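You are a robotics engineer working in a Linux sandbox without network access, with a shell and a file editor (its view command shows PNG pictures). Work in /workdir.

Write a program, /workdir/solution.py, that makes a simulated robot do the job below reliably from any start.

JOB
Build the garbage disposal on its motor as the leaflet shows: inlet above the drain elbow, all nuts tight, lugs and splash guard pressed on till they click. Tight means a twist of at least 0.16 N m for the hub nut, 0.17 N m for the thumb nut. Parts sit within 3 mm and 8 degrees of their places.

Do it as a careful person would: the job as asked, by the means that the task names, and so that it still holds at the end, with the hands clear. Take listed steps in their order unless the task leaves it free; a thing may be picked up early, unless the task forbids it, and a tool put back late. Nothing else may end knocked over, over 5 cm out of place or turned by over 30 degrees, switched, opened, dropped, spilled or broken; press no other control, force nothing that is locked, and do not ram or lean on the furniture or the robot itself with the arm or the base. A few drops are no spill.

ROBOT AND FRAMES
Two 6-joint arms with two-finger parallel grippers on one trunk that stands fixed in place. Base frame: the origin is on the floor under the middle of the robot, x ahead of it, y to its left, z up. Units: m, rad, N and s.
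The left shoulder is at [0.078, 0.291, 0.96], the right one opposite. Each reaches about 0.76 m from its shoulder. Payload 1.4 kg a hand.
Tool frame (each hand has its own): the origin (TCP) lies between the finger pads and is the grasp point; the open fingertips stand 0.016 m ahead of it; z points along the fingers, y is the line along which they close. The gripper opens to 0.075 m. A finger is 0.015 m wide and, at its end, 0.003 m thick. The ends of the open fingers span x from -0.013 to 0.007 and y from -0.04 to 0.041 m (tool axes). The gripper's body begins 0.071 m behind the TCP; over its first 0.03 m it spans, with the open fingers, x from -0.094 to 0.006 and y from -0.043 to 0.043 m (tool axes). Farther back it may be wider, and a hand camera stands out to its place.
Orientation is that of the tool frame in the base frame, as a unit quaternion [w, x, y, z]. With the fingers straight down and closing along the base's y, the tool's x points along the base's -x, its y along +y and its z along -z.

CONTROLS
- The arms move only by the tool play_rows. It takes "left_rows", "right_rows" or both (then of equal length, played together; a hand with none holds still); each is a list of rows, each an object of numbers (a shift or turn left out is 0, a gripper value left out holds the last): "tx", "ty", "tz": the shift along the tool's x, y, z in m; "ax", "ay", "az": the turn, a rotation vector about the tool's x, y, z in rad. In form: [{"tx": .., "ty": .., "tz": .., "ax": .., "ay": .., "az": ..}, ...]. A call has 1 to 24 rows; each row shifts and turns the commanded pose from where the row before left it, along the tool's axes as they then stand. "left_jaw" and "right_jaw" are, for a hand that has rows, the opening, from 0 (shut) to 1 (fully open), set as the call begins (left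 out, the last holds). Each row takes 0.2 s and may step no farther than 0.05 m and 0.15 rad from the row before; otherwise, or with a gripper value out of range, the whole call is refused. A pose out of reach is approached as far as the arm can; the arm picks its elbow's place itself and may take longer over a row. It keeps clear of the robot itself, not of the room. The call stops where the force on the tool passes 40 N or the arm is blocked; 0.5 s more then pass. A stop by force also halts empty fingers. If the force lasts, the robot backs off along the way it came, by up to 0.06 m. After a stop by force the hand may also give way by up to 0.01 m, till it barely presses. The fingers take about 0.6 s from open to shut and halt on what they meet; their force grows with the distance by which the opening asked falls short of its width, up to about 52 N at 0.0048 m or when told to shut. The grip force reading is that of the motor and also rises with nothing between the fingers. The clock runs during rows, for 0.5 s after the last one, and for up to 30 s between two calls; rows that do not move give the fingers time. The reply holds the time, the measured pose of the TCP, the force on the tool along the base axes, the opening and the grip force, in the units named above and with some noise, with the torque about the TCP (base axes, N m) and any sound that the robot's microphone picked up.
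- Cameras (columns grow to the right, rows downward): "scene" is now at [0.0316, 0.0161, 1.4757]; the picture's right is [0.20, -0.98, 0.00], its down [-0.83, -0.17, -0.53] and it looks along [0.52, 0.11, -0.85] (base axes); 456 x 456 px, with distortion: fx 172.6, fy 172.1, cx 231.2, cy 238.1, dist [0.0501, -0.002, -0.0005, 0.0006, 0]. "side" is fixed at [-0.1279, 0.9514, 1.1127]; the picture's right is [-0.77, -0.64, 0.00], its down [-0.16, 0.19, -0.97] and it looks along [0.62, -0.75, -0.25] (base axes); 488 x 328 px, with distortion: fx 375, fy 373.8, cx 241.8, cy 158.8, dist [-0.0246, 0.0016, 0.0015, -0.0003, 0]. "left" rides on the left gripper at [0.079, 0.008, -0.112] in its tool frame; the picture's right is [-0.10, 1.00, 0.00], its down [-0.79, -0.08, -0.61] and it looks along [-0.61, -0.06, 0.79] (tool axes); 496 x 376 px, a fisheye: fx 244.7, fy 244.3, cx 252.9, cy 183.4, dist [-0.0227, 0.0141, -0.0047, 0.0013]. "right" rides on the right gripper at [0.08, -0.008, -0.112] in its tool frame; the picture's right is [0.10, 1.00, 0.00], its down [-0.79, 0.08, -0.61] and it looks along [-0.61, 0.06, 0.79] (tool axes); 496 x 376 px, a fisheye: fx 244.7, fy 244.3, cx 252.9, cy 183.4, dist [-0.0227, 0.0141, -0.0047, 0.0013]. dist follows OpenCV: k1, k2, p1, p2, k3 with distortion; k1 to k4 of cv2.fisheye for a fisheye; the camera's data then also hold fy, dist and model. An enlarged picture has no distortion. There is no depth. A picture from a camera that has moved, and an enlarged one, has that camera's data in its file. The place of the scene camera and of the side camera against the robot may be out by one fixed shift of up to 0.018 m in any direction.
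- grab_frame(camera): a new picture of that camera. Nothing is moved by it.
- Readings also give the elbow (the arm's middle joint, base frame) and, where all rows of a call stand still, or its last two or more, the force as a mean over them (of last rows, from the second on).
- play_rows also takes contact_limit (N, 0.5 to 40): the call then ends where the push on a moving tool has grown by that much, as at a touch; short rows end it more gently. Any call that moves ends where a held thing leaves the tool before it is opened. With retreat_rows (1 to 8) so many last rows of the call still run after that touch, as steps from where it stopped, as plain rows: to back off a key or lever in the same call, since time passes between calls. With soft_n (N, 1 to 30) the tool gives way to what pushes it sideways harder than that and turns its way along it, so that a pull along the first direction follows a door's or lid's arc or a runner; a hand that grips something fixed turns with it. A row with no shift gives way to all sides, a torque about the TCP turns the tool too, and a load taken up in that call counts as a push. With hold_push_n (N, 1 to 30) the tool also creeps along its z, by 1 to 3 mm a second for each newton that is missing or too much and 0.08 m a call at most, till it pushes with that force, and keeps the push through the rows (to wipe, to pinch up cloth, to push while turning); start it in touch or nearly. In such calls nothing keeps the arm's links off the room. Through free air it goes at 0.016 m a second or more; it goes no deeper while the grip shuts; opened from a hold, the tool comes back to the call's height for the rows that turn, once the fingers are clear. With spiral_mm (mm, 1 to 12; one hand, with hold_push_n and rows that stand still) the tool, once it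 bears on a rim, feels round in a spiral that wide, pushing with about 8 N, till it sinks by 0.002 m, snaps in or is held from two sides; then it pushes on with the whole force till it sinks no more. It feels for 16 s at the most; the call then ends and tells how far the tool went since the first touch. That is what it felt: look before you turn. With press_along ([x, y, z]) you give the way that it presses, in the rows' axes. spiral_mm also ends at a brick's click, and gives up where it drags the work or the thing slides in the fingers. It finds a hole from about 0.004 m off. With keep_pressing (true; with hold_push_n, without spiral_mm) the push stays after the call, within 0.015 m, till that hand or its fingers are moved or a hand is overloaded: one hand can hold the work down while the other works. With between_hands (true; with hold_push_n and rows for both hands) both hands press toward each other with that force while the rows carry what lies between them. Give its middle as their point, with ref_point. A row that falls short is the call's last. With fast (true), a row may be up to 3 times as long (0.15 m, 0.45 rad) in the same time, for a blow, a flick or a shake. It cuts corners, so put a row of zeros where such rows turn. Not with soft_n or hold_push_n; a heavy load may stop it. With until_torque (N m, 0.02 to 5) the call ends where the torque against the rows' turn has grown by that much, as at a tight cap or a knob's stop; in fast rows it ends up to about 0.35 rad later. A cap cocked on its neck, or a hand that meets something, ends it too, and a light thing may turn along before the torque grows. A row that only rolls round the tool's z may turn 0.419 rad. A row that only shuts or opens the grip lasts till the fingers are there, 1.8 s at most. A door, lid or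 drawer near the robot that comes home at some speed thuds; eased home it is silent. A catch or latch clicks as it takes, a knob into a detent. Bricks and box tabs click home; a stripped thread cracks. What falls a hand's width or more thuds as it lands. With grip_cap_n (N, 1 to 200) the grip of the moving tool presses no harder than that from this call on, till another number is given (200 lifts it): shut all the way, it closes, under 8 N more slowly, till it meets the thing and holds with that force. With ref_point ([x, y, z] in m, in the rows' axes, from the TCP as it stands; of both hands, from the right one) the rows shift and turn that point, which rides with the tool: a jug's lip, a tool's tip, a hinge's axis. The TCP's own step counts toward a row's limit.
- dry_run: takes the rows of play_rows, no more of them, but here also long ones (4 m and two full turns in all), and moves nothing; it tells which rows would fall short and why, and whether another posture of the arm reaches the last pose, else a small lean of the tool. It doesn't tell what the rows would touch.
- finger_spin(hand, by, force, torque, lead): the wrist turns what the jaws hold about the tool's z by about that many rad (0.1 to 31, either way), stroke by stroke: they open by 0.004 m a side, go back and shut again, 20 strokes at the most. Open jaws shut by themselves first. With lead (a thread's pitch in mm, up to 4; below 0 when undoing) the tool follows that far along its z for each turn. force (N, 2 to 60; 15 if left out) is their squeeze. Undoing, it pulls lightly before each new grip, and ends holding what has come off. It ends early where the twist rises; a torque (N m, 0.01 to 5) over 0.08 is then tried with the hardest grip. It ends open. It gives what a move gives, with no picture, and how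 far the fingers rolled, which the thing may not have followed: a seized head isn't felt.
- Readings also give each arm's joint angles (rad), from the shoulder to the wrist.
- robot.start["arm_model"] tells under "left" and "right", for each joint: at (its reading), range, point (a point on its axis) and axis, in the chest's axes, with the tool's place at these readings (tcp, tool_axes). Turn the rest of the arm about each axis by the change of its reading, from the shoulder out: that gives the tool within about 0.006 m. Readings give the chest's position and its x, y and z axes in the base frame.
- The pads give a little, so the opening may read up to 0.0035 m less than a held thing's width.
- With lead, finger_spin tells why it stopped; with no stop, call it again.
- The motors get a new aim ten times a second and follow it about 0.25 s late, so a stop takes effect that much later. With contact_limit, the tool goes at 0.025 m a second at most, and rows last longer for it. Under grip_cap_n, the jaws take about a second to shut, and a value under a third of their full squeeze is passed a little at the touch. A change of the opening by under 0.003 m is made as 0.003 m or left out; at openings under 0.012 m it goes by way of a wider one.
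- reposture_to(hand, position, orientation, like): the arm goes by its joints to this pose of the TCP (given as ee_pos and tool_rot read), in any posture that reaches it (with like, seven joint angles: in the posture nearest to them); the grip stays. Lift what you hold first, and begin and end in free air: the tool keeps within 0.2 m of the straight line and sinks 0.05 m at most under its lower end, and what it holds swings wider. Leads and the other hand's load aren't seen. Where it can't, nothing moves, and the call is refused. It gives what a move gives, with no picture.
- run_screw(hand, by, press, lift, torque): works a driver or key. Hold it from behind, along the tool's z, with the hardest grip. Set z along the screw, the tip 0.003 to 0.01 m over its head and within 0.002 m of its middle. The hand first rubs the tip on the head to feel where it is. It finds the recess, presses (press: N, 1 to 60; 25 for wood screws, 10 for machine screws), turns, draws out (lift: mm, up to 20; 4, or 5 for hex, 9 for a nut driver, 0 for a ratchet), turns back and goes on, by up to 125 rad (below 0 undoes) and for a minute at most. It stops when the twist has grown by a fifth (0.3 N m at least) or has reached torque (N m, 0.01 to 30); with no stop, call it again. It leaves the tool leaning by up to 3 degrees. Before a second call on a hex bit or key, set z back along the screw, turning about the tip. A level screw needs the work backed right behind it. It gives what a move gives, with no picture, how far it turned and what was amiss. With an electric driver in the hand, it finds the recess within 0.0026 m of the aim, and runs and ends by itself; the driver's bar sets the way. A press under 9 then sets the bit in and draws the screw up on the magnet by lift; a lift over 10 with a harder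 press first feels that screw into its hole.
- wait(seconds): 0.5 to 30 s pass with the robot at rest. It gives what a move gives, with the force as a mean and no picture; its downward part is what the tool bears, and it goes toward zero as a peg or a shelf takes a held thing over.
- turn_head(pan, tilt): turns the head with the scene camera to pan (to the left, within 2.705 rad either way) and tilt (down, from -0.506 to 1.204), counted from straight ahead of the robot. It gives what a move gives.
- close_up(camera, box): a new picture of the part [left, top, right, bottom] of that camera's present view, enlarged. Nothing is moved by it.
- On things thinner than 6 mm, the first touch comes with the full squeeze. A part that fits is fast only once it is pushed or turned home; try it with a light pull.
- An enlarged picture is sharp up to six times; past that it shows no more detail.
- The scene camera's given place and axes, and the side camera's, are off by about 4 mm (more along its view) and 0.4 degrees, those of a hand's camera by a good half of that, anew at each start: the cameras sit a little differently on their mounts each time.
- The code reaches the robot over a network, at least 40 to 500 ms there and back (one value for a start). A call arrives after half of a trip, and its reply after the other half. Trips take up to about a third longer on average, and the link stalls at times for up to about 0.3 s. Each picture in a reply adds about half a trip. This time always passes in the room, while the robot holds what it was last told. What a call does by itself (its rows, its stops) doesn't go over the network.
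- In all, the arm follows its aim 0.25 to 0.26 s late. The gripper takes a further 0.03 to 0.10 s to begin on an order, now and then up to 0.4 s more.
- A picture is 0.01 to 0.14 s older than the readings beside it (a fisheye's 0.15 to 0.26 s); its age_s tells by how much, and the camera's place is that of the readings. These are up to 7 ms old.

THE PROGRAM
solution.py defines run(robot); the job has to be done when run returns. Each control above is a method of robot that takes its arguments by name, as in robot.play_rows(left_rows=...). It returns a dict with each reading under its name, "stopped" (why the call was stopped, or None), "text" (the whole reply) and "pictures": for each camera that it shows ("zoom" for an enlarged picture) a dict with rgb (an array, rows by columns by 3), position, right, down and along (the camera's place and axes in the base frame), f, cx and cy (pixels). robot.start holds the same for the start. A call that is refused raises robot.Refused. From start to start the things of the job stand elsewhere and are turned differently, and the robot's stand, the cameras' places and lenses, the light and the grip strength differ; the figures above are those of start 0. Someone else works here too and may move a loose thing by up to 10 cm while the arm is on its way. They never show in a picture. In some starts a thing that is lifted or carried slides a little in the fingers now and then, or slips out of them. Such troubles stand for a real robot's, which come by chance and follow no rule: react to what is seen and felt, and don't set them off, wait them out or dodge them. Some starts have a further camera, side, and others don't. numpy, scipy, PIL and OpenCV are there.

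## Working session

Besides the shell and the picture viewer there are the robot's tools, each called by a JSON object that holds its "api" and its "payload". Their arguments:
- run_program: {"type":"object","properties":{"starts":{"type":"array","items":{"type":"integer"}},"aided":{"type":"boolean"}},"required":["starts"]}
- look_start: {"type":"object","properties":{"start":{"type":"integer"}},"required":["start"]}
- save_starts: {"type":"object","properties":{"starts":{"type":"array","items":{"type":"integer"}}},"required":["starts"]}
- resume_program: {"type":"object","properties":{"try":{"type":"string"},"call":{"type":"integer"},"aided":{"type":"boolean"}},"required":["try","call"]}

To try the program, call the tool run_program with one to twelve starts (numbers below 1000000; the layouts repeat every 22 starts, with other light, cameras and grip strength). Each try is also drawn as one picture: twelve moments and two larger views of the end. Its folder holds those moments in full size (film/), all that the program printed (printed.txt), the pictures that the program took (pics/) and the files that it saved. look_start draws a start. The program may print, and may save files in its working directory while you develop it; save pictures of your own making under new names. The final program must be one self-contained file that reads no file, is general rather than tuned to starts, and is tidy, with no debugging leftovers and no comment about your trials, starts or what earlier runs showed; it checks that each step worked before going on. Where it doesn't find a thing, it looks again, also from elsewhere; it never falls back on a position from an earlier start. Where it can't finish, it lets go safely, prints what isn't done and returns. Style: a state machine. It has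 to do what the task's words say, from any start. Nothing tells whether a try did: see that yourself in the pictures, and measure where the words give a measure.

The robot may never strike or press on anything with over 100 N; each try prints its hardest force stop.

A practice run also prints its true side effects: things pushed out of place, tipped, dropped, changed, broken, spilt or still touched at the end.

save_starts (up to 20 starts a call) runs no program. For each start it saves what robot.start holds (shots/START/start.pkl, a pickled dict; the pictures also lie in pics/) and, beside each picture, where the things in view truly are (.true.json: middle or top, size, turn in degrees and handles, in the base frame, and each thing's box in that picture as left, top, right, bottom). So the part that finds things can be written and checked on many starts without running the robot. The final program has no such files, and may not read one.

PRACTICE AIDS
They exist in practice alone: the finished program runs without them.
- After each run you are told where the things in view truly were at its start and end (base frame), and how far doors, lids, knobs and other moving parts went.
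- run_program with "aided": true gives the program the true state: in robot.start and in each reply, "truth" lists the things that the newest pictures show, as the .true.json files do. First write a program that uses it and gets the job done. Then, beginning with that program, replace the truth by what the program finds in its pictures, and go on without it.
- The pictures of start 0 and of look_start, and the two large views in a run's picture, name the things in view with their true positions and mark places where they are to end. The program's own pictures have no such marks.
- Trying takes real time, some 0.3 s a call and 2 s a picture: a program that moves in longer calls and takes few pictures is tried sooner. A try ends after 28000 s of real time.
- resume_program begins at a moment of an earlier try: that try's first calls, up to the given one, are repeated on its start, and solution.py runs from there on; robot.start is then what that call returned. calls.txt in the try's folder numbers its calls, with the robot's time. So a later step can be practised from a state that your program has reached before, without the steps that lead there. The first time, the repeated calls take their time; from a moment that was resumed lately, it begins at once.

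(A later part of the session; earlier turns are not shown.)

```bash
cd /workdir; grep -n "" runs/043_start40/log.txt | sed -n '/wrench/,$p' | head -150; cat dev/ckl.py; cat spy.sh
```

```text
314:234 376 wrench right 8 3.14
315:235 382 travel right 19 (477.8 -155.6 943.4 y21 l172.0) [-0.5 -0.3 -0.0 | 0.2 -0.1 0.3]
316:236 382 assembly 0.775 428 [0.9 0.9 1.4 | 0.2 0.1 0.2]
317:237 385    arrive [0.0 0.4 3.4 | 0.2 -0.3 0.3]
318:238 387    arrive [-0.1 0.7 0.7 | 0.0 -0.0 -0.2]
319:239 389 == run_down hub nut real 887 cpu 64
320:240 391   back [0.4 -1.5 -3.4 | -0.3 0.4 -0.3]
321:241 394   turn 5.12 [0.9 -0.2 -0.3 | -0.4 -0.2 -0.0] 0.022 0.1 True
322:242 398   back [2.2 -0.3 -0.5 | -0.1 -0.4 -0.0]
323:243 402   turn 8.25 [0.4 -1.0 -1.6 | -0.1 0.2 0.0] 0.022 0.12 True
324:244 405   back [0.9 -0.1 -0.5 | 0.1 0.1 -0.0]
325:245 409   turn 11.4 [1.1 -0.5 -0.3 | -0.3 -0.4 -0.0] 0.022 0.14 True
326:246 412   back [-0.1 -0.7 -0.5 | -0.0 0.3 0.1]
327:247 416   turn 14.5 [0.0 1.0 0.8 | -0.4 -0.2 -0.0] 0.022 0.12 True
328:248 419   back [0.9 1.2 -0.5 | -0.4 -0.1 -0.1]
329:249 423   turn 17.6 [0.4 0.1 -0.2 | -0.3 -0.4 0.0] 0.022 0.13 True
330:250 426   back [-0.7 -0.7 1.1 | -0.0 -0.2 -0.3]
331:251 430   turn 20.8 [1.1 -0.8 3.3 | -0.0 -0.7 0.0] 0.0218 0.1 True
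332:252 434   back [-0.4 -1.0 -0.1 | 0.0 0.0 -0.3]
333:253 438   turn 23.9 [0.2 1.4 0.7 | -0.2 -0.1 0.0] 0.022 0.11 True
334:254 441   back [-1.1 -0.7 -0.4 | -0.0 0.4 -0.2]
335:255 445   turn 27 [0.6 -1.0 0.5 | -0.2 -0.4 0.0] 0.022 0.16 True
336:256 448   back [1.2 0.5 0.6 | 0.2 -0.2 0.4]
337:257 452   turn 30.2 [0.6 -1.2 -0.3 | -0.7 -0.4 -0.0] 0.022 0.09 True
338:258 455   back [0.6 0.4 1.4 | -0.1 -0.0 0.1]
339:260 465   turn 33.3 [0.6 1.0 1.1 | -0.3 -0.5 -0.0] 0.022 0.09 True
340:261 468   back [-0.4 -2.4 -0.5 | -0.1 0.0 -0.2]
341:263 478   turn 36.4 [0.3 0.4 0.7 | -0.2 -0.3 0.0] 0.022 0.12 True
342:264 481   back [0.3 0.3 0.3 | 0.0 0.0 -0.0]
343:265 489 STOPPED stopped in row 15 (right hand): the torque grew by the amount asked; the commanded pose is now the measured one
344:265 489   turn 38.1 [0.1 -0.5 0.6 | -0.3 -0.4 0.0] 0.022 -0.06 False
345:265 489 == tighten hub nut real 1141 cpu 64
346:266 490   back [0.1 -0.5 1.1 | -0.3 -0.1 -0.1]
347:267 492    arrive [0.2 -0.8 -0.2 | 0.1 0.1 0.4]
348:269 495   twist 0.22 [0.2 0.1 -0.4 | 0.2 -0.1 1.8] 0.0216
349:270 496   twist 0.27 [0.3 0.3 -0.2 | 0.0 -0.1 2.1] 0.0216
350:271 498   twist 0.35 [0.4 -1.0 -0.4 | -0.1 -0.2 2.8] 0.0216
351:272 499   twist 0.55 [0.1 -0.3 -0.6 | -0.3 -0.3 3.4] 0.0216
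352:273 500   twist 0.49 [0.6 -0.8 -0.5 | -0.5 -0.3 3.8] 0.0216
353:276 504 == inspect hub nut real 1179 cpu 64
354:277 504 assembly 0.715 428 [0.7 1.4 0.2 | 0.2 0.1 -0.0]
355:277 504 part hub nut 0.774 264 [0.3 0.3 0.3 | 0.1 -0.6 2.4]
356:277 504 == choose hub nut real 1182 cpu 65
357:277 504 == plan grind ring real 1182 cpu 65
358:277 504 plan grind ring 1.31 right 15 1.3 True
359:277 504 == fetch grind ring real 1183 cpu 65
360:278 509 travel right 14 (327.2 13.2 814.3 y47 l165.0) [1.1 -0.2 -3.1 | -0.2 0.3 0.1]
361:279 509 self right 0.744 453 [0.7 0.7 0.1 | -0.0 0.0 0.3]
362:280 509 sight grind ring 0.906 738 [-0.4 -0.0 0.6 | 0.1 0.1 0.8]
363:281 512    arrive [-2.4 -0.8 0.1 | -0.1 -0.0 0.2]
364:282 514    arrive [-0.9 -0.5 -1.3 | 0.1 -0.1 0.1]
365:283 516 at grasp [0.4 -0.0 0.9 | 0.1 -0.1 -0.2]
366:284 518 gap 0.0034 [0.4 0.1 0.9 | 0.2 -0.1 -0.0]
367:286 519 hold grind ring 1 0.906 612 1 [-1.2 0.5 -1.5 | -1.7 0.0 0.8]
368:287 524 travel right 17 (490.0 -206.8 933.1 y2 l164.7) [0.2 0.4 10.5 | 0.8 -1.8 -0.0]
369:288 524 self right 0.716 204 [-0.1 -0.3 -1.4 | 0.1 -0.1 0.1]
370:289 524 hold grind ring 1 0.856 664 1 [-0.0 -0.1 -0.2 | -0.2 -0.0 -0.5]
371:289 524 == insert grind ring real 1225 cpu 67
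372:290 524 assembly 0.723 279 [-0.1 0.3 1.7 | 0.0 0.3 0.1]
373:290 524 miss [1.3 1.4 1.5 | 0.7 -1.6 -0.0]
374:292 528 assembly 0.72 286 [-0.6 0.5 1.0 | -0.1 0.3 0.0]
375:292 528 miss [0.0 1.1 5.1 | 0.7 -1.0 -0.0]
376:294 531 assembly 0.691 290 [-0.3 -0.3 1.5 | 0.2 0.1 -0.1]
377:294 531 miss [0.9 -0.0 3.7 | 0.6 -0.7 -0.0]
378:296 534 assembly 0.716 282 [-0.6 0.4 1.3 | 0.2 0.1 0.0]
379:296 534 miss [0.7 0.6 2.0 | 0.1 -0.3 -0.0]
380:298 536 assembly 0.702 290 [-0.5 0.7 1.6 | 0.3 0.0 0.1]
381:298 536 miss [-0.1 0.7 0.5 | 0.1 -0.2 -0.0]
382:300 539 assembly 0.709 292 [-0.5 0.3 1.3 | 0.3 0.2 0.0]
383:300 539 miss [0.3 -0.5 0.9 | -0.1 -0.0 0.0]
384:301 539 hold grind ring 1 0.839 662 1 [-0.1 0.1 -0.0 | -0.3 -0.0 -0.5]
385:302 542   sink to 5 [0.0 0.6 7.4 | 0.1 -0.2 -0.1] [2.3 0.8 -1.2]
386:303 544   sink to -5 [1.1 -0.1 0.0 | 0.0 -0.6 0.0] [6.9 1.9 0.4]
387:305 546 == inspect grind ring real 1276 cpu 69
388:306 546 assembly 0.691 334 [-0.9 1.1 1.1 | 0.0 0.2 0.3]
389:306 546 part grind ring 0.811 574 [0.6 0.4 -0.1 | 0.1 -0.2 0.1]
390:306 546 == choose grind ring real 1277 cpu 69
391:306 546 == plan gasket real 1277 cpu 69
392:306 546 plan gasket 3.71 right 30 3.7 True
393:306 546 == fetch gasket real 1278 cpu 70
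394:307 553 travel right 22 (241.2 235.0 791.4 y89 l150.0) [0.2 0.2 -12.5 | -1.2 1.5 -0.0]
395:309 553 sight gasket 0.855 791 [-0.3 -0.9 0.4 | 0.1 0.3 -0.6]
396:310 556    arrive [-0.9 -0.0 8.2 | 0.8 -1.2 0.3]
397:311 558    arrive [0.4 1.1 3.8 | 0.3 -0.6 -0.2]
398:312 560    arrive [-0.7 -0.6 -1.1 | 0.0 0.1 0.1]
399:313 562 at grasp [0.0 -0.5 -0.3 | -0.2 -0.0 0.2]
400:314 565 gap 0.0097 [-0.1 -0.6 -0.6 | -0.3 0.1 0.1]
401:316 566 hold gasket 1 0.866 758 1 [2.6 -0.1 -1.9 | 1.0 -0.0 1.2]
402:317 572 travel right 19 (446.0 -103.6 933.6 y31 l150.3) [-1.9 -1.5 0.3 | 0.3 -0.4 -0.2]
403:318 572 self right 0.725 287 [-0.7 0.7 0.4 | 0.1 -0.2 0.3]
404:319 572 hold gasket 1 0.864 758 1 [0.4 0.1 -0.1 | -0.1 0.2 0.1]
405:319 572 == insert gasket real 1320 cpu 71
406:320 572 assembly 0.797 313 [-0.7 -0.9 0.5 | 0.1 0.3 -0.1]
407:320 572 miss [-2.3 -2.4 -10.3 | 0.4 -0.2 -0.0]
408:322 576 assembly 0.789 289 [-1.2 0.1 0.7 | 0.1 0.3 0.1]
409:322 576 miss [-1.6 0.2 2.4 | 0.3 -0.6 -0.0]
410:324 578 assembly 0.779 290 [-1.1 -0.6 0.7 | 0.1 0.3 -0.0]
411:324 578 miss [0.4 -0.5 2.4 | 0.0 -0.5 -0.0]
412:326 581 assembly 0.794 289 [-1.1 -0.4 0.4 | 0.1 0.2 0.0]
413:326 581 miss [0.2 -0.0 1.1 | -0.1 -0.2 0.0]
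414:327 581 hold gasket 1 0.849 760 1 [0.4 0.0 0.1 | -0.3 0.1 -0.1]
415:328 584   sink to 12 [1.4 0.9 16.0 | 0.4 -0.5 -0.1] [1.6 0.9 1.0]
416:330 586 == inspect gasket real 1356 cpu 72
417:331 586 assembly 0.774 359 [-1.9 1.2 1.4 | -0.1 0.4 0.3]
418:331 586 part gasket 0.811 479 [0.7 0.1 -0.9 | -0.5 -0.4 -1.5]
419:331 586 == choose gasket real 1358 cpu 73
420:331 586 == plan hopper real 1358 cpu 73
421:331 586 plan hopper None left 22 2.5 False
422:331 586 == move_aside hopper real 1360 cpu 74
423:332 594 travel right 18 (97.2 -457.1 1003.1 y-119 l175.6) [-3.3 3.1 -4.0 | 0.4 0.4 -0.6]
424:333 598 travel left 14 (573.7 209.5 866.5 y22 l158.0) [-0.2 -0.9 -2.4 | 0.3 0.2 0.3]
425:335 598 sight hopper 0.707 450 [-2.2 3.0 -4.2 | 0.6 0.3 -0.0]
426:335 598 face hopper 46 -39.8 -10.4
427:336 601    arrive [1.2 0.4 1.5 | -0.2 -0.4 0.3]
428:337 603 at grasp [-1.6 0.0 -1.7 | 0.1 0.3 -0.3]
429:338 604 gap 0.0038 [-0.1 0.2 0.4 | 0.2 0.1 -0.2]
430:340 606 hold hopper 1 0.689 433 1 [1.6 -0.8 -1.4 | 2.1 0.3 3.9]
431:341 611 travel left 18 (386.6 148.5 855.5 y-87 l157.7) [0.5 -2.8 1.1 | -0.6 -0.0 -0.2]
432:342 611 self left 0.805 85 [-0.1 12.5 9.7 | 0.2 0.1 0.1]
433:343 611 hold hopper 1 0.719 431 1 [-0.7 -0.4 -0.3 | 0.2 -0.4 -0.2]
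434:344 615    arrive [-0.9 2.1 -3.8 | 0.5 0.3 -0.2]
435:345 617    arrive [-0.9 0.9 -2.7 | 0.2 0.2 -0.0]
436:346 619    arrive [0.2 0.2 -0.1 | 0.1 0.0 0.1]
437:350 624 sight hopper 0.671 459 [-0.1 -0.2 -0.5 | 0.3 -0.0 0.1]
438:350 624 face hopper 64.9 -72.2 -15.8
439:350 624 == choose hopper real 1424 cpu 76
440:350 624 == plan hopper real 1424 cpu 76
441:350 624 plan hopper 0.431 right 22 0.4 True
442:350 624 == fetch hopper real 1425 cpu 76
443:351 630 travel left 20 (192.0 404.8 1001.8 y-25 l178.0) [-3.8 1.2 -4.3 | 0.8 0.7 0.3]
444:354 642 travel right 25 (311.4 122.3 866.5 y116 l158.0) [0.3 1.2 -0.2 | 0.2 0.5 0.2]
445:356 642 sight hopper 0.726 468 [-0.7 0.4 0.3 | -0.0 0.3 0.3]
446:356 642 face hopper 101 -74.5 -39.6
447:357 645    arrive [-0.6 -0.9 1.7 | -0.0 -0.8 0.3]
448:358 647 at grasp [0.0 -0.0 2.3 | 0.1 -0.3 0.2]
449:359 649    arrive [-0.3 -0.3 0.5 | -0.1 -0.0 0.1]
450:360 651 gap 0.004 [-0.3 -0.0 0.7 | -0.0 -0.1 0.2]
451:362 652 hold hopper 1 0.714 468 1 [0.2 -0.9 -0.4 | 0.8 0.0 -0.2]
452:364 660 travel right 25 (475.9 -113.2 1006.5 y4 l158.0) [0.5 -1.6 6.6 | -0.1 -1.3 0.2]
453:365 660 self right 0 0 [0.0 0.0 0.0 | 0.0 0.0 0.0]
454:366 660 hold hopper 1 0.715 463 1 [0.1 -0.2 0.1 | -0.0 0.3 -0.1]
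455:366 660 == insert hopper real 1488 cpu 77
456:367 660 assembly 0.755 107 [0.1 -1.7 -0.9 | -0.3 0.1 -0.1]
457:367 660 miss [2.7 -3.1 -5.0 | -0.4 -1.4 0.2]
458:369 664 assembly 0.794 109 [0.0 0.9 0.9 | -0.1 0.0 0.1]
459:369 664 miss [1.6 -0.4 10.3 | 0.5 -1.6 0.2]
460:371 666 assembly 0.779 107 [0.4 0.1 1.4 | -0.2 0.3 0.3]
461:371 666 miss [1.0 -0.5 2.2 | 0.0 0.1 0.4]
462:373 669 assembly 0.779 114 [0.6 -0.7 0.1 | -0.4 0.4 -0.0]
463:373 669 miss [0.6 -0.7 -2.1 | -0.3 0.0 -0.3]
import os,glob,sys,pickle
os.environ['OMP_NUM_THREADS']=os.environ['OPENBLAS_NUM_THREADS']='1'
for _f in sorted(glob.glob('/workdir/src/*.py')): exec(compile(open(_f).read(),_f,'exec'))
note=shot=lambda *a,**k:None
np.set_printoptions(precision=3,suppress=True,linewidth=200)
def ck(run,n=None,state='*'):
    class U(pickle.Unpickler):
        def persistent_load(s,k): return None if k[0]=='robot' else KINDS[k[1]] if k[0]=='kind' else globals()[k[1]]
    fs=sorted(glob.glob('/workdir/runs/%s/ck/%s_%s.pkl'%(run,'*' if n is None else '%04d'%n,state)),key=os.path.getmtime)
    return U(open(fs[-1 if n is None else 0],'rb')).load()[0]
#!/bin/bash
# spy.sh RUN HAND calls...
cd /workdir; r=$1; o=$([ $2 = left ] && echo right || echo left); shift 2
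for n in "$@"; do grep -A1 "^$n " runs/$r/spy.txt | tr -d '\n'| sed "s/${o}_[^;]*;//g; s/chest[^;]*;//g; s/[a-z]*_\(mean\|elbow\)[^;]*;//g; s/[a-z]* joints allow[^;]*;//; s/head pan[^;]*//; s/  */ /g; s/right_\|left_//g" | cut -c1-520; echo; done
```

```bash
cd /workdir; grep -n "" runs/043_start40/log.txt | sed -n '464,640p' | cut -d: -f2- | cut -c1-140; ls runs/043_start40/ck | tail -40
```

```text
375 672 assembly 0.779 107 [0.4 -0.5 0.6 | 0.0 0.4 -0.1]
375 672 miss [0.2 0.8 1.0 | 0.2 -0.1 0.1]
377 674 assembly 0.794 112 [0.5 0.1 1.4 | -0.4 0.3 0.2]
377 674 miss [-0.1 -0.3 0.6 | -0.6 -0.2 0.3]
378 674 hold hopper 1 0.711 464 1 [-0.2 -0.4 0.0 | 0.3 -0.1 -0.1]
379 677   sink to 6 [-0.8 0.0 5.4 | -0.0 0.2 -0.2] [-0.9 -0.9 -2.3]
380 679   sink to -5 [-0.8 0.6 -1.1 | 0.2 -0.2 0.2] [-7.4 -5.0 -3.8]
382 682 == inspect hopper real 1544 cpu 79
383 682 assembly 0.752 96 [0.1 0.5 0.5 | -0.0 0.4 0.2]
383 682 part hopper 0.705 434 [0.0 0.4 -0.1 | 0.1 -0.1 -0.3]
383 682 == choose hopper real 1546 cpu 80
383 682 == plan thumb nut real 1546 cpu 80
383 682 plan thumb nut 0.823 right 38 0.8 True
383 682 == fetch thumb nut real 1547 cpu 81
384 688 travel right 17 (381.3 -20.5 809.9 y44 l142.0) [-2.6 1.2 -10.3 | -0.5 1.5 0.2]
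386 688 sight thumb nut 0.707 439 [-0.5 0.1 -0.1 | 0.1 -0.1 1.0]
387 692    arrive [0.5 -2.0 7.1 | -0.1 -1.3 0.0]
388 694    arrive [-0.3 -0.3 1.4 | 0.3 -0.2 0.0]
389 696 at grasp [0.5 -0.2 1.1 | -0.2 -0.4 0.0]
390 698 gap 0.0238 [0.7 -0.2 1.2 | -0.3 -0.5 -0.1]
392 699 hold thumb nut 1 0.594 393 2 [0.9 0.0 -1.6 | 0.2 0.6 -0.4]
393 705 travel right 20 (559.4 -206.0 952.4 y62 l141.2) [-1.7 -2.8 -1.4 | 0.1 0.1 0.1]
394 705 self right 0.73 145 [-0.7 -0.9 0.2 | 0.7 -0.5 -0.3]
395 705 hold thumb nut 1 0.723 385 1 [-1.1 0.1 1.6 | 0.2 -0.6 0.1]
395 705 == insert thumb nut real 1587 cpu 83
396 705 assembly 0.767 269 [0.1 0.5 0.5 | 0.3 0.2 0.5]
396 705 miss [-2.1 -3.5 -11.8 | -0.3 0.8 0.0]
398 709 assembly 0.81 330 [0.2 -0.2 0.5 | -0.1 0.2 0.2]
398 709 miss [-2.2 -3.1 -1.4 | -0.2 -0.1 0.0]
400 712 assembly 0.799 280 [-0.0 0.3 0.8 | 0.2 0.3 0.5]
400 712 miss [-0.5 0.9 2.4 | 0.2 -0.1 -0.0]
402 714 assembly 0.803 286 [-0.0 0.4 1.0 | 0.1 0.3 0.4]
402 714 miss [-0.1 -0.1 2.2 | -0.1 -0.3 -0.0]
404 717 assembly 0.8 279 [0.3 0.3 1.0 | 0.0 0.1 0.2]
404 717 miss [-0.9 -0.1 -1.7 | -0.2 0.1 0.0]
406 719 assembly 0.79 287 [0.0 0.9 1.1 | 0.1 0.2 0.5]
406 719 miss [0.8 1.3 2.2 | 0.3 -0.2 -0.0]
408 722 assembly 0.8 285 [-0.1 0.3 1.1 | -0.0 0.2 0.4]
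408 722 miss [0.3 -0.1 0.7 | -0.0 -0.0 0.0]
409 722 hold thumb nut 1 0.704 389 1 [0.1 0.0 -0.2 | -0.0 0.0 0.0]
410 725   sink to 1 [0.3 -0.9 5.6 | 0.1 -0.2 -0.2] [11.7 -0.4 3.8]
411 726   turn 0.383 [-0.3 0.6 0.2 | 0.5 -0.3 0.0] 0.0239 0.11 True
413 729 == inspect thumb nut real 1643 cpu 85
414 729 assembly 0.785 209 [-1.0 0.3 1.2 | 0.1 0.3 0.2]
414 729 part thumb nut 0.694 345 [1.1 0.6 5.0 | -0.1 -0.1 28.6]
414 729 == screw thumb nut real 1645 cpu 85
414 729 wrench right 22 0.9
415 732 travel right 6 (557.0 -201.9 961.4 y5 l158.0) [0.2 -0.1 -2.6 | -0.2 0.4 -0.3]
416 732 assembly 0.518 254 [0.9 1.2 1.3 | -0.5 0.6 0.5]
417 735    arrive [-0.5 0.1 -0.8 | 0.1 -0.0 0.1]
418 737 == run_down thumb nut real 1656 cpu 85
419 738   back [0.1 -0.2 0.3 | -0.1 0.1 0.1]
420 740   turn 1.28 [8.9 0.2 12.5 | 0.6 -3.5 0.0] 0.0239 0.13 True
421 742   back [2.6 0.9 5.4 | 0.2 -0.7 0.0]
422 745   turn 2.18 [11.6 0.1 14.4 | 0.8 -4.3 0.0] 0.0236 0.1 True
423 747   back [0.7 0.7 2.3 | -0.2 -0.2 -0.3]
424 749   turn 3.06 [7.5 1.6 7.4 | 0.8 -3.3 -0.0] 0.0241 0.14 True
425 751   back [-1.0 0.2 -2.5 | -0.2 -0.1 0.1]
426 753   turn 3.96 [8.7 1.9 9.4 | 0.8 -3.4 -0.0] 0.0241 0.13 True
427 755   back [2.0 0.7 4.0 | 0.3 -0.4 -0.3]
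428 758   turn 4.84 [8.7 2.8 8.3 | 0.8 -3.2 -0.0] 0.0238 0.15 True
429 760   back [1.0 0.0 2.6 | -0.0 -0.3 0.1]
430 762   turn 5.73 [5.9 2.9 2.1 | 0.9 -2.4 0.0] 0.0241 0.12 True
431 764   back [-1.7 1.8 -2.2 | 0.0 0.3 0.1]
432 766   turn 6.62 [5.0 1.7 2.0 | 0.8 -2.0 0.0] 0.0245 0.11 True
433 768   back [0.3 -0.2 -0.2 | -0.1 -0.1 -0.2]
434 770   turn 7.5 [7.5 2.2 4.7 | 0.8 -2.8 0.0] 0.0238 0.15 True
435 772   back [-0.7 -0.9 -2.5 | 0.1 0.2 -0.1]
436 774   turn 8.38 [9.7 1.3 9.9 | 0.8 -3.5 -0.0] 0.0239 0.17 True
437 776   back [-0.1 -0.4 0.6 | 0.2 -0.0 0.1]
438 778   turn 9.28 [9.3 1.1 9.2 | 0.7 -3.3 -0.0] 0.0243 0.15 True
439 780   back [-1.3 -0.5 -1.5 | -0.0 0.3 -0.1]
440 783   turn 10.2 [5.9 0.5 2.5 | 0.5 -2.2 -0.0] 0.0238 -0.06 True
441 784   back [-0.7 0.2 -0.9 | 0.1 -0.0 0.2]
442 787   turn 11.1 [8.0 1.7 8.6 | 0.5 -3.3 -0.0] 0.0239 0.1 True
443 789   back [0.1 -0.2 0.1 | -0.4 -0.1 -0.1]
444 791   turn 12 [9.8 1.1 11.4 | 1.0 -3.6 -0.0] 0.0241 0.15 True
445 793   back [-0.3 -0.2 -1.0 | -0.1 -0.1 -0.1]
446 796   turn 12.8 [2.0 -0.1 -0.0 | 0.5 -1.2 0.0] 0.0239 0 True
447 798   back [0.4 -0.6 0.7 | -0.0 0.1 -0.0]
448 801   turn 13.7 [5.4 2.8 5.4 | 0.5 -2.1 -0.0] 0.0238 0.15 True
449 802   back [-0.3 0.3 -0.3 | 0.1 0.1 0.3]
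450 805   turn 14.6 [9.2 -0.2 9.9 | 0.6 -3.2 -0.0] 0.0241 0.02 True
451 806   back [-0.2 -0.3 -0.6 | -0.1 0.1 -0.0]
452 809   turn 15.5 [10.5 3.5 13.1 | 1.1 -3.8 -0.0] 0.0241 0.15 True
453 811   back [0.6 0.9 2.6 | 0.1 -0.3 0.1]
454 813   turn 16.4 [8.7 2.0 9.9 | 0.6 -3.2 -0.0] 0.0238 0.12 True
455 815   back [-0.5 0.2 -1.4 | 0.1 0.1 0.1]
456 818   turn 17.3 [6.5 1.0 4.9 | 0.3 -2.5 -0.0] 0.0241 0.14 True
457 819   back [-0.5 -0.0 -0.4 | -0.1 0.2 -0.1]
458 822   turn 18.2 [7.7 3.2 6.1 | 0.8 -2.6 0.0] 0.0241 0.15 True
459 824   back [2.9 0.9 4.5 | 0.5 -0.7 -0.2]
460 826   turn 19.1 [7.1 1.4 6.4 | 0.4 -2.8 0.0] 0.0238 0.12 True
461 828   back [0.5 0.1 1.2 | 0.2 -0.0 0.0]
462 831   turn 20 [4.9 2.4 0.7 | 0.6 -1.9 -0.0] 0.0241 0.16 True
463 832   back [1.5 0.7 2.2 | -0.0 -0.6 0.0]
464 835   turn 20.9 [7.3 1.2 5.9 | 0.8 -2.7 -0.0] 0.0243 0.12 True
465 836   back [-1.6 -0.2 -3.0 | -0.4 0.4 -0.1]
466 839   turn 21.8 [3.8 2.7 0.1 | 0.6 -1.8 -0.0] 0.0238 0.19 True
467 841   back [-2.1 0.1 -3.1 | -0.2 0.5 0.1]
468 843   turn 22.7 [5.3 3.9 3.6 | 1.1 -2.2 0.0] 0.0239 0.18 True
469 845   back [0.9 1.6 2.8 | -0.0 -0.5 0.0]
470 847   turn 23.6 [7.6 2.9 6.2 | 0.8 -2.7 0.0] 0.0245 0.16 True
471 849   back [-0.3 -0.2 0.4 | -0.1 0.1 -0.1]
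472 852   turn 24.4 [4.6 0.9 0.2 | 0.7 -1.4 -0.0] 0.0239 0.09 True
473 854   back [0.8 -0.8 0.1 | 0.2 -0.0 0.0]
474 856   turn 25.3 [4.4 3.4 3.1 | 0.9 -2.0 0.0] 0.0239 0.12 True
475 858   back [-2.4 0.2 -3.5 | -0.0 0.6 -0.1]
476 860   turn 26.2 [5.1 2.7 2.3 | 0.6 -2.2 -0.0] 0.0245 0.14 True
477 862   back [0.4 -0.5 1.4 | 0.1 -0.3 0.1]
478 865   turn 27.1 [4.8 2.0 1.8 | 0.6 -1.7 0.0] 0.0239 0.17 True
479 867   back [-0.8 -0.0 -0.5 | -0.0 0.2 -0.1]
480 869   turn 28 [5.4 1.6 4.5 | 0.9 -2.4 -0.0] 0.0238 0.11 True
481 871   back [3.9 1.0 5.8 | 0.2 -1.0 0.2]
482 874   turn 28.9 [3.4 0.1 -0.3 | 0.5 -1.4 0.0] 0.0243 -0.04 True
483 876   back [-0.2 -0.3 -0.9 | -0.1 -0.1 -0.1]
484 878   turn 29.8 [4.3 1.4 2.9 | 0.4 -2.4 -0.0] 0.0241 0.09 True
485 880   back [-3.3 -0.1 -6.4 | -0.3 1.1 0.2]
486 882   turn 30.7 [5.8 3.1 1.8 | 1.0 -1.9 0.0] 0.0238 0.17 True
487 884   back [2.1 0.1 3.2 | 0.0 -0.6 -0.2]
488 887   turn 31.6 [7.2 0.3 8.0 | 0.7 -2.8 0.0] 0.0241 0.11 True
489 888   back [0.6 0.7 2.9 | 0.4 -0.2 0.3]
490 891   turn 32.5 [4.8 3.1 4.0 | 0.5 -2.1 -0.0] 0.0243 0.2 True
491 893   back [-2.3 -1.1 -3.7 | -0.0 0.6 -0.1]
492 895   turn 33.3 [6.9 2.3 6.2 | 0.6 -2.4 -0.0] 0.0238 0.12 True
493 897   back [-0.6 0.6 -0.4 | -0.2 0.1 0.1]
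494 901   turn 34.2 [1.4 0.8 -1.8 | 0.2 -0.7 -0.0] 0.0241 0.08 True
495 903   back [1.9 0.6 1.7 | -0.1 -0.5 0.1]
496 907   turn 35.1 [0.9 1.1 -4.5 | 0.5 -0.4 0.0] 0.0243 0.09 True
497 909   back [-0.5 0.2 -1.5 | -0.0 0.3 -0.1]
498 914   turn 36 [0.7 1.4 -4.6 | 0.6 0.0 0.0] 0.0238 0.13 True
499 916   back [-2.4 -0.1 -2.5 | -0.3 0.5 -0.2]
500 919   turn 36.9 [1.2 1.6 -4.1 | 0.9 -0.3 0.0] 0.0241 0.15 True
501 921   back [1.7 0.4 1.4 | 0.2 -0.5 0.0]
502 925   turn 37.8 [1.8 1.5 -2.3 | 0.5 -0.7 0.0] 0.0243 0.14 True
503 926   back [-2.7 -1.0 -3.0 | -0.1 0.5 0.2]
504 930 STOPPED stopped in row 7 (right hand): the torque grew by the amount asked; the commanded pose is now the measured one
504 930   turn 38.3 [-1.8 0.6 -1.7 | 0.1 0.4 -0.0] 0.0238 0.01 False
504 930 == tighten thumb nut real 2266 cpu 86
505 932   back [-1.0 0.5 -0.7 | 0.0 0.1 0.4]
506 934    arrive [-0.3 0.4 1.1 | 0.1 -0.1 0.4]
508 936   twist 0.28 [0.2 -1.0 0.5 | -0.2 0.1 1.2] 0.0232
509 938   twist 0.21 [0.1 0.1 1.0 | -0.0 -0.1 1.8] 0.0232
510 939   twist 0.23 [0.9 -0.2 1.9 | 0.0 -0.2 1.7] 0.0232
511 940   twist 0.23 [0.6 -0.2 1.3 | 0.0 -0.2 2.3] 0.0232
512 941   twist 0.29 [1.4 0.1 1.3 | -0.1 -0.3 2.2] 0.0232
513 942   twist 0.3 [2.1 0.3 1.5 | -0.1 -0.5 2.4] 0.0232
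514 943   twist 0.34 [3.3 0.5 2.0 | -0.3 -0.6 2.6] 0.0232
515 945   twist 0.38 [4.8 0.8 2.6 | -0.4 -0.9 2.9] 0.0232
518 948 == inspect thumb nut real 2324 cpu 86
519 948 assembly 0.222 268 [12.4 -3.0 5.9 | 0.5 0.4 -0.6]
519 948 SETBACK the motor is not where it was
519 948 == recover thumb nut real 2325 cpu 86
520 950 STOPPED stopped in row 1 (right hand): the force on the tool passed its limit at 40 N (the readings are from after the stop); the co
520 950 SETBACK the right arm stopped in row 1 (right hand): the force on the tool passed its limit at 40 N (the readings are from after the
520 950 == recover thumb nut real 2329 cpu 86
522 953 == review thumb nut real 2334 cpu 86
523 958 travel right 17 (97.4 -457.2 1003.2 y-120 l175.6) [-2.6 -0.1 12.4 | -0.5 2.1 0.2]
524 958 motor 0.757 305 [-0.5 0.1 0.1 | -0.2 0.3 -0.3]
535 958 still there stopper 0.847 325
535 958 still there thumb nut 0.711 202
535 958 still there thumb nut 0.706 200
535 958 still there mounting ring 0.847 533
535 958 still there splash guard 0.772 612
535 958 survey []
535 958 == choose thumb nut real 2357 cpu 89
535 958 == plan thumb nut real 2357 cpu 89
535 958 plan thumb nut 0.533 right 22 0.5 True
535 958 == fetch thumb nut real 2357 cpu 89
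536 969 travel right 10 (264.3 -483.3 810.5 y-65 l158.0) [-11.0 -2.3 3.6 | -1.0 2.7 0.2]
537 969 self right 0.746 496 [-1.1 -0.6 -0.6 | 0.4 0.0 -0.1]
538 969 sight thumb nut 0.769 418 [1.1 0.6 1.2 | -0.2 -0.2 -0.5]
539 972    arrive [11.0 2.1 -4.2 | 0.4 -2.4 -0.2]
540 974    arrive [1.4 1.7 -3.0 | 0.5 -0.4 -0.5]
541 976    arrive [0.3 -0.0 0.1 | 0.1 0.0 -0.0]
542 978 at grasp [1.3 0.3 0.5 | -0.0 -0.3 0.0]
543 980 gap 0.0232 [1.3 0.2 0.5 | 0.1 -0.3 -0.1]
0758_review.pkl
0772_choose.pkl
0772_revisit.pkl
0774_inspect.pkl
0775_recover.pkl
0777_review.pkl
0791_choose.pkl
0791_revisit.pkl
0793_inspect.pkl
0794_recover.pkl
0796_review.pkl
0810_choose.pkl
0810_revisit.pkl
0812_inspect.pkl
0813_recover.pkl
0815_review.pkl
0829_choose.pkl
0829_revisit.pkl
0831_inspect.pkl
0832_recover.pkl
0834_review.pkl
0848_choose.pkl
0848_revisit.pkl
0850_inspect.pkl
0851_recover.pkl
0853_review.pkl
0867_choose.pkl
0867_revisit.pkl
0869_inspect.pkl
0870_recover.pkl
0872_review.pkl
0886_choose.pkl
0886_revisit.pkl
0888_inspect.pkl
0889_recover.pkl
0891_review.pkl
0905_choose.pkl
0905_revisit.pkl
0907_inspect.pkl
0908_finish.pkl
```

```bash
cd /workdir; cat src/f_plan.py
```

```text
# ---------------------------------------------------------------- keeping clear

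def hand_points():
    """Points on the hand in the tool frame (with the fingers shut), and the side that each moves to as they open."""
    points = []
    for z in (16, 11, 5, -3, -13, -24, -34, -46, -55, -66):
        back, front, inner, outer = (np.interp(z, FINGER[:, 0], column) for column in FINGER.T[1:])
        back -= np.interp(z, (-55, -46, -34), (33, 8, 0))
        for x in np.linspace(back, front, 2 + int((front - back) / 9)):
            points += [(x, s * y, z, s) for s in (1, -1) for y in (inner, outer)]
    points += [(x, y, z, 0) for x in np.linspace(-94, 6, 6) for y in np.linspace(-44, 44, 5) for z in (-70, -100)]
    points += [(-44 + 34 * np.cos(a), 34 * np.sin(a), z, 0) for a in np.arange(8) * np.pi / 4 for z in (-135, -170, -200)]
    points += [(x, y, z, 0) for x in (30, 55, 72, 98) for y in (-18, 18) for z in (-106, -134)]
    points = np.array(points, float)
    return points[:, :3] * MM, np.outer(points[:, 3], (0, 0.5, 0))


HAND_POINTS, HAND_OPENING = hand_points()
BODY = HAND_POINTS[:, 2] < -0.05
LINE_OF_SIGHT = np.linspace((0.079, 0, -0.112), (0.02, 0, 0), 20)
PLATFORM = np.array([[-0.08, -0.44, 0.80], [0.166, 0.44, 0.86]])
PLATFORM_SOLID = (Mesh(block(*(PLATFORM.T.ravel() / MM))), np.eye(4))


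class Obstacles:
    """The bulk of some things, the table and the robot's platform."""

    def __init__(self, things):
        tubes = []
        for thing in things:
            t = thing.kind.tubes
            if lean_of(thing.T) > 12 * DEG:
                X = apply(thing.T, thing.kind.points)
                middle = X.mean(0)
                tubes.append([[*middle[:2], 0, norm((X - middle)[:, :2]).max(), X[:, 2].min(), X[:, 2].max()]])
            else:
                middles = apply(thing.T, np.c_[t[:, :2], t[:, 4]])
                tubes.append(np.c_[middles[:, :2], t[:, 2:4], middles[:, 2], middles[:, 2] + t[:, 5] - t[:, 4]])
        self.tubes = np.concatenate(tubes) if tubes else np.zeros((0, 6))

    def distance(self, X, most=0.04):
        """How near the points come to a thing or the platform."""
        t = self.tubes
        if X[:, 0].min() < PLATFORM[1, 0] + most:
            most = min(most, norm(np.maximum(np.maximum(PLATFORM[0] - X, X - PLATFORM[1]), 0)).min())
        lo, hi = X.min(0) - most, X.max(0) + most
        t = t[(t[:, 5] > lo[2]) & (t[:, :2] + t[:, 3:4] > lo[:2]).all(1) & (t[:, :2] - t[:, 3:4] < hi[:2]).all(1)]
        if not len(t):
            return most
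        X = X[X[:, 2] <= t[:, 5].max() + most]
        r = np.hypot(X[:, :1] - t[:, 0], X[:, 1:2] - t[:, 1])
        out = np.maximum(r - t[:, 3], np.where(t[:, 2] > 0, t[:, 2] - r, -1))
        over = np.maximum(X[:, 2:] - t[:, 5], t[:, 4] - X[:, 2:])
        d = np.hypot(np.maximum(out, 0), np.maximum(over, 0)) + np.minimum(np.maximum(out, over), 0)
        return min(d.min(), most)

    def room(self, T, gap, load=None):
        """How near the hand at T, and the points of its load in the tool frame, come to a thing or the table."""
        X = HAND_POINTS + gap * HAND_OPENING
        X = apply(T, X if load is None else np.concatenate([X, load]))
        return min(self.distance(X), X[:, 2].min() - TABLE_Z + 4 * MM)

    def elbow_room(self, arm, a):
        """How near the forearm and the wrist come to a thing."""
        points = apply(arm.model.base, chain(a, arm.side)[0])
        return self.distance(np.r_[np.linspace(points[3], points[2], 8)[:5], points[4:5]], 0.08) - 0.045


def outline_of(X):
    """The convex outline of points, seen from above."""
    return cv2.convexHull(np.array([p[:2] for p in X], np.float32))[:, 0].astype(float)


def depth_inside(hull, X):
    """How far points lie inside a convex outline."""
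    sides = np.roll(hull, -1, axis=0) - hull
    to = X[..., None, :2] - hull
    return ((sides[:, 0] * to[..., 1] - sides[:, 1] * to[..., 0]) / norm(sides)).min(-1)


def hand_ends(T):
    """The TCP and the wrist of a hand at T."""
    return apply(T, [(0, 0, 0), FINGERS_DOWN @ -(HAND + WRIST)])


def posture_near(arm, T):
    """Joint angles for T, or for a pose near it that is in easy reach."""
    T = shifted(within_reach(shifted(T, -arm.model.offset), arm.side, 0.33, 0.03), arm.model.offset)
    return eased(arm.model.angles(T)[0], 0.33, 0.03)


def drawn_in(arm, T, radius):
    """T drawn toward the arm's base till its wrist is within the radius."""
    wrist = (hand_ends(T)[1] - arm.base) * (1, 1, 0)
    return shifted(T, wrist * min(radius / norm(wrist) - 1, 0))


def climbs(arm, T, z, sidesteps):
    """Ways from T up to the height z as lists of joint angles: straight up, after a step aside, or by the shoulder."""
    rise, reach = max(z - T[2, 3], 0), norm((T[:3, 3] - arm.base)[:2])
    heights = np.linspace(0, rise, 2 + int(rise / 0.09))[1:]
    ways = [[posture_near(arm, raised(T, h)) for h in heights]]
    if rise > 0 and reach > 0.45:
        ways.append([arm.model.angles(T)[0] - np.array([0, 1, 0, -0.3, 0, 0]) * rise / (reach - 0.08)])
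    for S in (shifted(T, 0.04 * heading(a)) for a in sidesteps if rise > 0.03):
        ways.append([posture_near(arm, raised(S, h)) for h in (0.01, *heights)])
    return ways


def routes_between(arm, start, goal, sidesteps):
    first, last = arm.model.angles(start)[0], arm.model.angles(goal)[0]
    routes = [[first, last]]
    for z in np.arange(min(start[2, 3], goal[2, 3]) + 0.03, 1.16, 0.03):
        high = [raised(T, max(z - T[2, 3], 0)) for T in (start, goal)]
        insides = [[posture_near(arm, drawn_in(arm, T, radius)) for T in high] for radius in (0.32, 0.23)]
        ways = itertools.product(climbs(arm, start, z, sidesteps), [[], *insides], climbs(arm, goal, z, sidesteps))
        routes += [[first, *inside, last] for inside in insides]
        routes += [[first, *up, *inside, *down[::-1], last] for up, inside, down in ways]
    return [[tuple(a) for a in route] for route in routes]


def way_to(arm, goal, obstacles, gap, fence):
    """The shortest of a few ways to the goal that keeps clear of the things and within the fence, as a list of joint
    angles. As the hand may sag on the way, it passes over things by more than it passes beside them."""
    start = arm.T
    fence = outline_of([*fence, *hand_ends(start), *hand_ends(goal)])
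    load = apply(arm.hold, arm.held.kind.points) if arm.held else None
    ends = [(T[:3, 3], obstacles.room(T, gap, load)) for T in (start, goal)]

    @functools.cache
    def rows_needed(a, b):
        d = apart(chain(a, arm.side)[2], chain(b, arm.side)[2])
        return max(norm(d[:3]) / 0.036, norm(d[3:]) / 0.125, np.abs(np.subtract(a, b)).max() / 0.15)

    @functools.cache
    def lack(a, b):
        worst = 0
        for posture in np.linspace(a, b, 2 + int(2 * rows_needed(a, b)))[1:]:
            T = arm.model.true_pose(posture)
            wanted = min(0.022, *(room - 1.5 * MM + 0.25 * norm(T[:3, 3] - p) for p, room in ends))
            sag = min(0.02, *(norm((T[:3, 3] - p)[:2]) for p, room in ends))
            worst = max(worst, wanted - obstacles.room(T, gap, load), 0.004 - obstacles.elbow_room(arm, posture),
                        0.35 * (wanted - obstacles.room(raised(T, -sag), gap, load)),
                        0.2 * (-0.015 - depth_inside(fence, hand_ends(T)).min()))
            if worst > 0.012:
                break
        return worst

    best, least = None, 0.012
    for sidesteps in ((), np.arange(6) * 60 * DEG):
        routes = routes_between(arm, start, goal, sidesteps) if least > 0.003 else []
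        for route in sorted(routes, key=lambda route: sum(map(rows_needed, route, route[1:]))):
            if least > 0 and all(missing < least for missing in map(lack, route, route[1:])):
                best, least = route, max(map(lack, route, route[1:]))
    if best is None:
        raise Setback('no clear way for the %s arm' % arm.name)
    legs = [np.linspace(a, b, 1 + int(np.ceil(rows_needed(a, b) - 1e-3)))[1:] for a, b in zip(best, best[1:])]
    return list(np.concatenate(legs)) or [np.array(best[-1])]


# ---------------------------------------------------------------- choosing grips

def awkwardness(arm, T, gap, rise, obstacles, spare=4 * MM):
    """What speaks against having the hand at T, and up to rise above it; infinite where it can't be."""
    a, left = arm.model.angles(T)
    if left > spare:
        left = min(left, arm.spare(raised(T, rise)))
    if left <= spare:
        return np.inf
    room = obstacles.room(T, gap)
    if room >= 1.5 * MM:
        room = min(room, obstacles.elbow_room(arm, a) - 0.004,
                   *(obstacles.room(raised(T, h), gap) for h in (0.4 * rise, rise)))
    if room < 1.5 * MM:
        return np.inf
    view = obstacles.distance(apply(raised(T, rise / 2), LINE_OF_SIGHT))
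    above = min(obstacles.room(raised(T, rise + h), gap) for h in (0.025, 0.05, 0.08))
    body = obstacles.distance(apply(T, (HAND_POINTS + gap * HAND_OPENING)[BODY]))
    cramped = np.clip(1 - np.array([above, view, body]) / (0.015, 0.016, 0.022), 0, 1) @ (3, 4, 2.5)
    return (2 * np.exp((spare - left) / 0.008) + 3 * np.exp((1.5 * MM - room) / 0.004) + cramped
            + 0.12 * a[5] ** 2 + 0.5 * a[4] ** 2)


def roll_ranges(arm, axis, grip, obstacles):
    """The ranges (highest, lowest) of headings of a nut on its axis in which the hand can have it by the grip."""
    def free(yaw):
        T = flat(*axis, yaw) @ grip.T
        a, spare = arm.model.angles(raised(T, 0.008))
        return (spare > 6 * MM and obstacles.elbow_room(arm, a) > 0.008
                and min(obstacles.room(T, grip.width + more) for more in (-0.003, 0.012)) > 3.5 * MM)

    yaws = bearing(axis - arm.base) - bearing(-grip.T[:3, 0]) + np.arange(-2.1, 2.11, 0.1)
    runs = [list(run) for is_free, run in itertools.groupby(yaws, free) if is_free]
    return [(run[-1], run[0]) for run in runs]


def best_stroke(arm, axis, kind, obstacles, trim):
    """The grip with which a nut is turned farthest in one stroke, and its first and last heading. The stroke is
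    shortened by trim, as far as it can spare that."""
    holds = [grip for grip in kind.grips[:9] if 0 <= grip.tilt < 40 * DEG and norm((axis - arm.base)[:2]) < 0.6]
    strokes = [(grip, *ends) for grip in holds for ends in roll_ranges(arm, axis, grip, obstacles)]
    if not strokes:
        return None, 0.0, 0.0
    grip, first, last = max(strokes, key=lambda s: min(s[1] - s[2], 3.5) - 0.6 * s[0].tilt - 0.2 * s[0].blame)
    length = min(first - last, 3.5, max(first - last - trim, 1.1))
    if kind.name == 'hub nut':
        length = (length + 0.05) // kind.period * kind.period
    return grip, (first + last + length) / 2, (first + last - length) / 2


class Transfer:
    """Which arm takes which thing by which grip, and to which pose."""

    def __init__(self, arm, thing, grip, goal, cost):
        self.arm, self.thing, self.grip, self.goal, self.cost = arm, thing, grip, goal, cost


def cheapest(transfers):
    return min((t for t in transfers if t and t.cost < np.inf), key=lambda t: t.cost, default=None)


class Planner:
    """Weighs the ways to take one thing from place to place among the others."""

    def __init__(self, arms, thing, things):
        self.arms, self.thing = [arm for arm in arms if arm.trusted], thing
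        self.obstacles = Obstacles([t for t in things if t is not thing])
        self.known = {}

    def rate(self, arm, T, gap, rise, spare):
        key = (arm.name, gap, rise, spare, (np.round(T[:3], 4) + 0.0).tobytes())
            self.known[key] = awkwardness(arm, T, gap, rise, self.obstacles, spare)

    def near(self, *poses):
        return [arm for arm in self.arms
                if all(norm((T[:3, 3] - arm.base)[:2]) < 0.72 + self.thing.kind.radius for T in poses)]

    def taking(self, arm, source, grip):
        return self.rate(arm, source @ grip.T, grip.width + 0.014, grip.over + 0.012, 3 * MM)

    def ease(self, source, enough=0.0):
        """The least that speaks against taking the thing from a pose, or the first value found below enough."""
        least = np.inf
        for arm in sorted(self.near(source), key=lambda arm: norm(arm.base - source[:3, 3])):
            for grip in self.thing.kind.grips:
                least = min(least, self.taking(arm, source, grip))
                if least < enough:
                    return least
        return least

    def can_take(self, source):
        return self.ease(source, np.inf) < np.inf

    def best(self, source, goals, rise=0.02, spare=3 * MM, extra=lambda arm, goal: 0.0, steepest=np.pi):
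        """The best transfer from the source pose to one of the goals, or None. Tilts past steepest cost dearly."""
        best, least = None, np.inf
        for arm in self.near(source, goals[0]):
            extras = [extra(arm, goal) for goal in goals]
            for grip in sorted(self.thing.kind.grips, key=lambda g: abs(g.tilt - 12 * DEG)):
                cost = abs(grip.tilt - 12 * DEG)
                if cost + min(extras) >= least:
                    break
                cost += self.taking(arm, source, grip) + grip.blame + 25 * max(grip.tilt - steepest, 0)
                for goal, more in zip(goals, extras):
                    if cost + more < least:
                        total = cost + more + self.rate(arm, goal @ grip.T, grip.width + 0.006, rise, spare)
                        if total < least:
                            best, least = Transfer(arm, self.thing, grip, goal, total), total
        return best


def turns(T, period):
    """T and its like poses; with no period, T at many headings."""
    return [T @ flat(0, 0, 0, a) for a in np.arange(0, 2 * np.pi - 1e-6, period or 15 * DEG)]


# ---------------------------------------------------------------- where to build

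PLACING_REACH = {'stopper': 0.53, 'hopper': 0.52, 'mounting ring': 0.55, 'splash guard': 0.55, 'hub nut': 0.5}
EARS = [STUD_RADIUS * MM * heading(a * DEG) for a in STUD_ANGLES]


def platform_gap(X):
    return norm(np.maximum(np.maximum(PLATFORM[0] - X, X - PLATFORM[1]), 0)[..., :2])


def towed(T, ear, direction):
    """The poses of the motor, a centimetre apart, as it is drawn by an ear and swings in behind it."""
    poses = [T]
    for _ in range(30):
        lever, yaw = T[:3, :3] @ ear, yaw_of(T)
        yaw += 0.01 * np.cross(lever, direction)[2] / (0.055 ** 2 + lever @ lever)
        T = flat(*(apply(T, ear) + 0.01 * direction - rot(2, yaw) @ ear), yaw)
        poses.append(T)
    return poses


def site_cost(arms, T, loose):
    """The bother, counted in extra transfers, of building with the motor at T."""
    def distances(p):
        return np.array([norm((p - apply(arm.model.base, arm.base))[:2]) for arm in arms])

    cost = sum(np.interp(distances(p).min(), (0.18, 0.23, 0.44, 0.48, 0.51, 0.54, 0.6), (8, 0, 0, 0.25, 0.8, 3, 12))
               for p in apply(T, [(0, 0, 0), *EARS]))
    middle = distances(T[:3, 3])
    for thing in loose:
        taking = distances(thing.at)
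        over = middle[taking <= max(taking.min(), 0.63)].min() - PLACING_REACH.get(thing.name, 0.57)
        cost += np.interp(over, (-0.07, -0.02, 0.01), (0, 0.25, 1.2))
    return cost


def in_the_way(path, loose):
    """The loose things that the motor would run into on a path, or that it would end too close to."""
    places = np.array([T[:2, 3] for T in path])
    return [t for t in loose
            if norm(places[-1] - t.at[:2]) < 0.125 + t.kind.radius
            or norm(places[1:] - t.at[:2]).min() < min((0.125 if t.kind.height > 0.04 else 0.09) + t.kind.radius,
                                                       norm(places[0] - t.at[:2]) - 0.002)]


class Tow:
    """A way to draw a thing nearer: the arm, its grip, the thing's path, and the things to clear away first."""

    def __init__(self, arm, thing, grip, path, blocking=()):
        self.arm, self.thing, self.grip, self.path, self.blocking = arm, thing, grip, path, blocking


def grown(T, part):
    """What stands on the site T by the time that a part is due."""
    late = part.name in ('thumb nut', 'mounting ring', 'splash guard', 'stopper')
    return [Thing('motor', T)] + [Thing('hopper', raised(T, 0.149))] * late


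def hemmed_in(arms, T, things):
    """The loose things that the disposal, standing at T, would make hard to take, each with how hard."""
    def ease(part, more=()):
        return Planner(arms, part, [*things, *more]).ease(part.T, 2.0)

    eases = {t: ease(t, grown(T, t)) for t in things if t.loose and norm(t.at - T[:3, 3]) < 0.34}
    return {t: then for t, then in eases.items() if then > 4 and then > ease(t) + 1}


def plan_tow(arms, motor, things, hull, reluctance):
    """The best site for the motor, with the way to draw it there (with no arm, if it is best left where it is)."""
    arms = [arm for arm in arms if arm.trusted]
    loose, rest = [t for t in things if t.loose], [t for t in things if t is not motor and not t.on]
    now = {t: np.inf if t.stuck else Planner(arms, t, things).ease(t.T, 2.0) for t in loose}
    options = [(site_cost(arms, motor.T, loose), None, [motor.T], [])]
    for ear in EARS:
        for swerve in np.arange(-75, 76, 15) * DEG:
            path = towed(motor.T, ear, heading(bearing(motor.T[:3, :3] @ ear) + swerve))
            for n in range(2, len(path)):
                end = path[n][:3, 3]
                if depth_inside(hull, end) < 0.055 or platform_gap(end) < 0.15:
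                    break
                blocking = in_the_way(path[:n + 1], loose)
                cost = site_cost(arms, path[n], loose) + reluctance + 0.04 * n + 0.4 * swerve ** 2
                cost += sum(1 + 10 * t.kind.radius + now[t] / 4 for t in blocking)
                options.append((cost, ear, path[:n + 1], blocking))
    best, least = None, np.inf
    for cost, ear, path, blocking in sorted(options, key=lambda o: o[0]):
        if cost >= least:
            break
        arm = grip = None
        if ear is not None:
            obstacles = Obstacles([t for t in rest if t not in blocking])
            effort, arm, grip = min(
                ((sum(awkwardness(arm, T @ grip.T, 0.036, 0.045, obstacles) for T in (path[0], path[-1])) / 4
                  + abs(grip.tilt - 20 * DEG) + (grip.floor > 0.14) / 2 + grip.blame, arm, grip)
                 for arm in arms for grip in TOW_GRIPS['motor'] if norm(grip.T[:2, 3] - ear[:2]) < 0.04),
                key=lambda hold: hold[0])
            cost += effort
        if cost < least:
            hemmed = hemmed_in(arms, path[-1], [t for t in rest if t not in blocking])
            cost += sum(1 + min(now[t], 9) + 30 * (then == np.inf == now[t]) for t, then in hemmed.items())
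            if cost < least:
                best, least = Tow(arm, motor, grip, path, blocking + [t for t in hemmed if now[t] < 4]), cost
    return best


def plan_draw(planner):
    """The best way to draw a part that lies too far away into easy reach, or None."""
    thing, best, least = planner.thing, None, np.inf
    for arm, grip in itertools.product(planner.arms, TOW_GRIPS.get(thing.name, ())):
        effort = planner.rate(arm, thing.T @ grip.T, grip.width + 0.014, 0.03, 3 * MM)
        for swerve in np.array([0, -20, 20, -40, 40]) * DEG if effort < least else ():
            path = towed(thing.T, grip.T[:3, 3] * (1, 1, 0), heading(bearing(arm.base - thing.at) + swerve))
            free = [*itertools.takewhile(lambda T: planner.obstacles.distance(apply(T, thing.kind.points)) > 0.006
                                         and planner.obstacles.room(T @ grip.T, grip.width) > 0.0025, path[1:16])]
            left = norm((path[len(free)][:3, 3] - arm.base)[:2]) - 0.61
            cost = effort + swerve ** 2 + 40 * max(left, 0) + planner.rate(arm, path[len(free)] @ grip.T, 0.04, 0.03, 0)
            if len(free) >= 3 and cost < least:
                best, least = Tow(arm, thing, grip, path[:1] + free), cost
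    return best


def free_spots(thing, things, hull, arms):
    """Free places on the table for a thing, well apart, the handiest for these arms first."""
    X = grid(0.015)
    X = X[(depth_inside(hull, X) > thing.kind.foot - 0.012) & (platform_gap(X) > 0.07 + thing.kind.radius)]
    room = np.full(len(X), 0.05)
    for other in (t for t in things if t is not thing and not t.on):
        if other.name == 'leaflet':
            x, y, _ = apply(inv(other.T), X).T
            gap = np.hypot(np.maximum(-x, 0), np.maximum(np.abs(y) - 0.21, 0)) - 0.03
        else:
            gap = norm((X - other.at)[:, :2]) - other.kind.radius - (0.012 if other.name == 'motor' else 0)
        room = np.minimum(room, gap - thing.kind.radius)
    X, room = X[room > 0.014], room[room > 0.014]
    cost = sum(((norm((X - arm.base)[:, :2]) - 0.38) / 0.15) ** 2 for arm in arms) - 40 * room
    spots = []
    for p in X[np.argsort(cost)]:
        if len(spots) < 14 and all(norm(p - q) > 0.04 for q in spots):
            spots.append(p)
    return spots


def set_aside(planner, spots, onward=lambda T: 0.0):
    """The best transfer of a thing to one of the free spots, given what it costs to take it on from there."""
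    thing, best = planner.thing, None
    for n, spot in enumerate(spots):
        if best and best.cost < 1 + n:
            break
        for yaw in np.arange(0, thing.kind.period or 1e-6, 30 * DEG):
            transfer = planner.best(thing.T, turns(flat(*spot, yaw), thing.kind.period))
            if transfer and (best is None or transfer.cost < best.cost):
                transfer.cost += onward(transfer.goal) + 0.1 * n
                best = cheapest([best, transfer])
    return best
```

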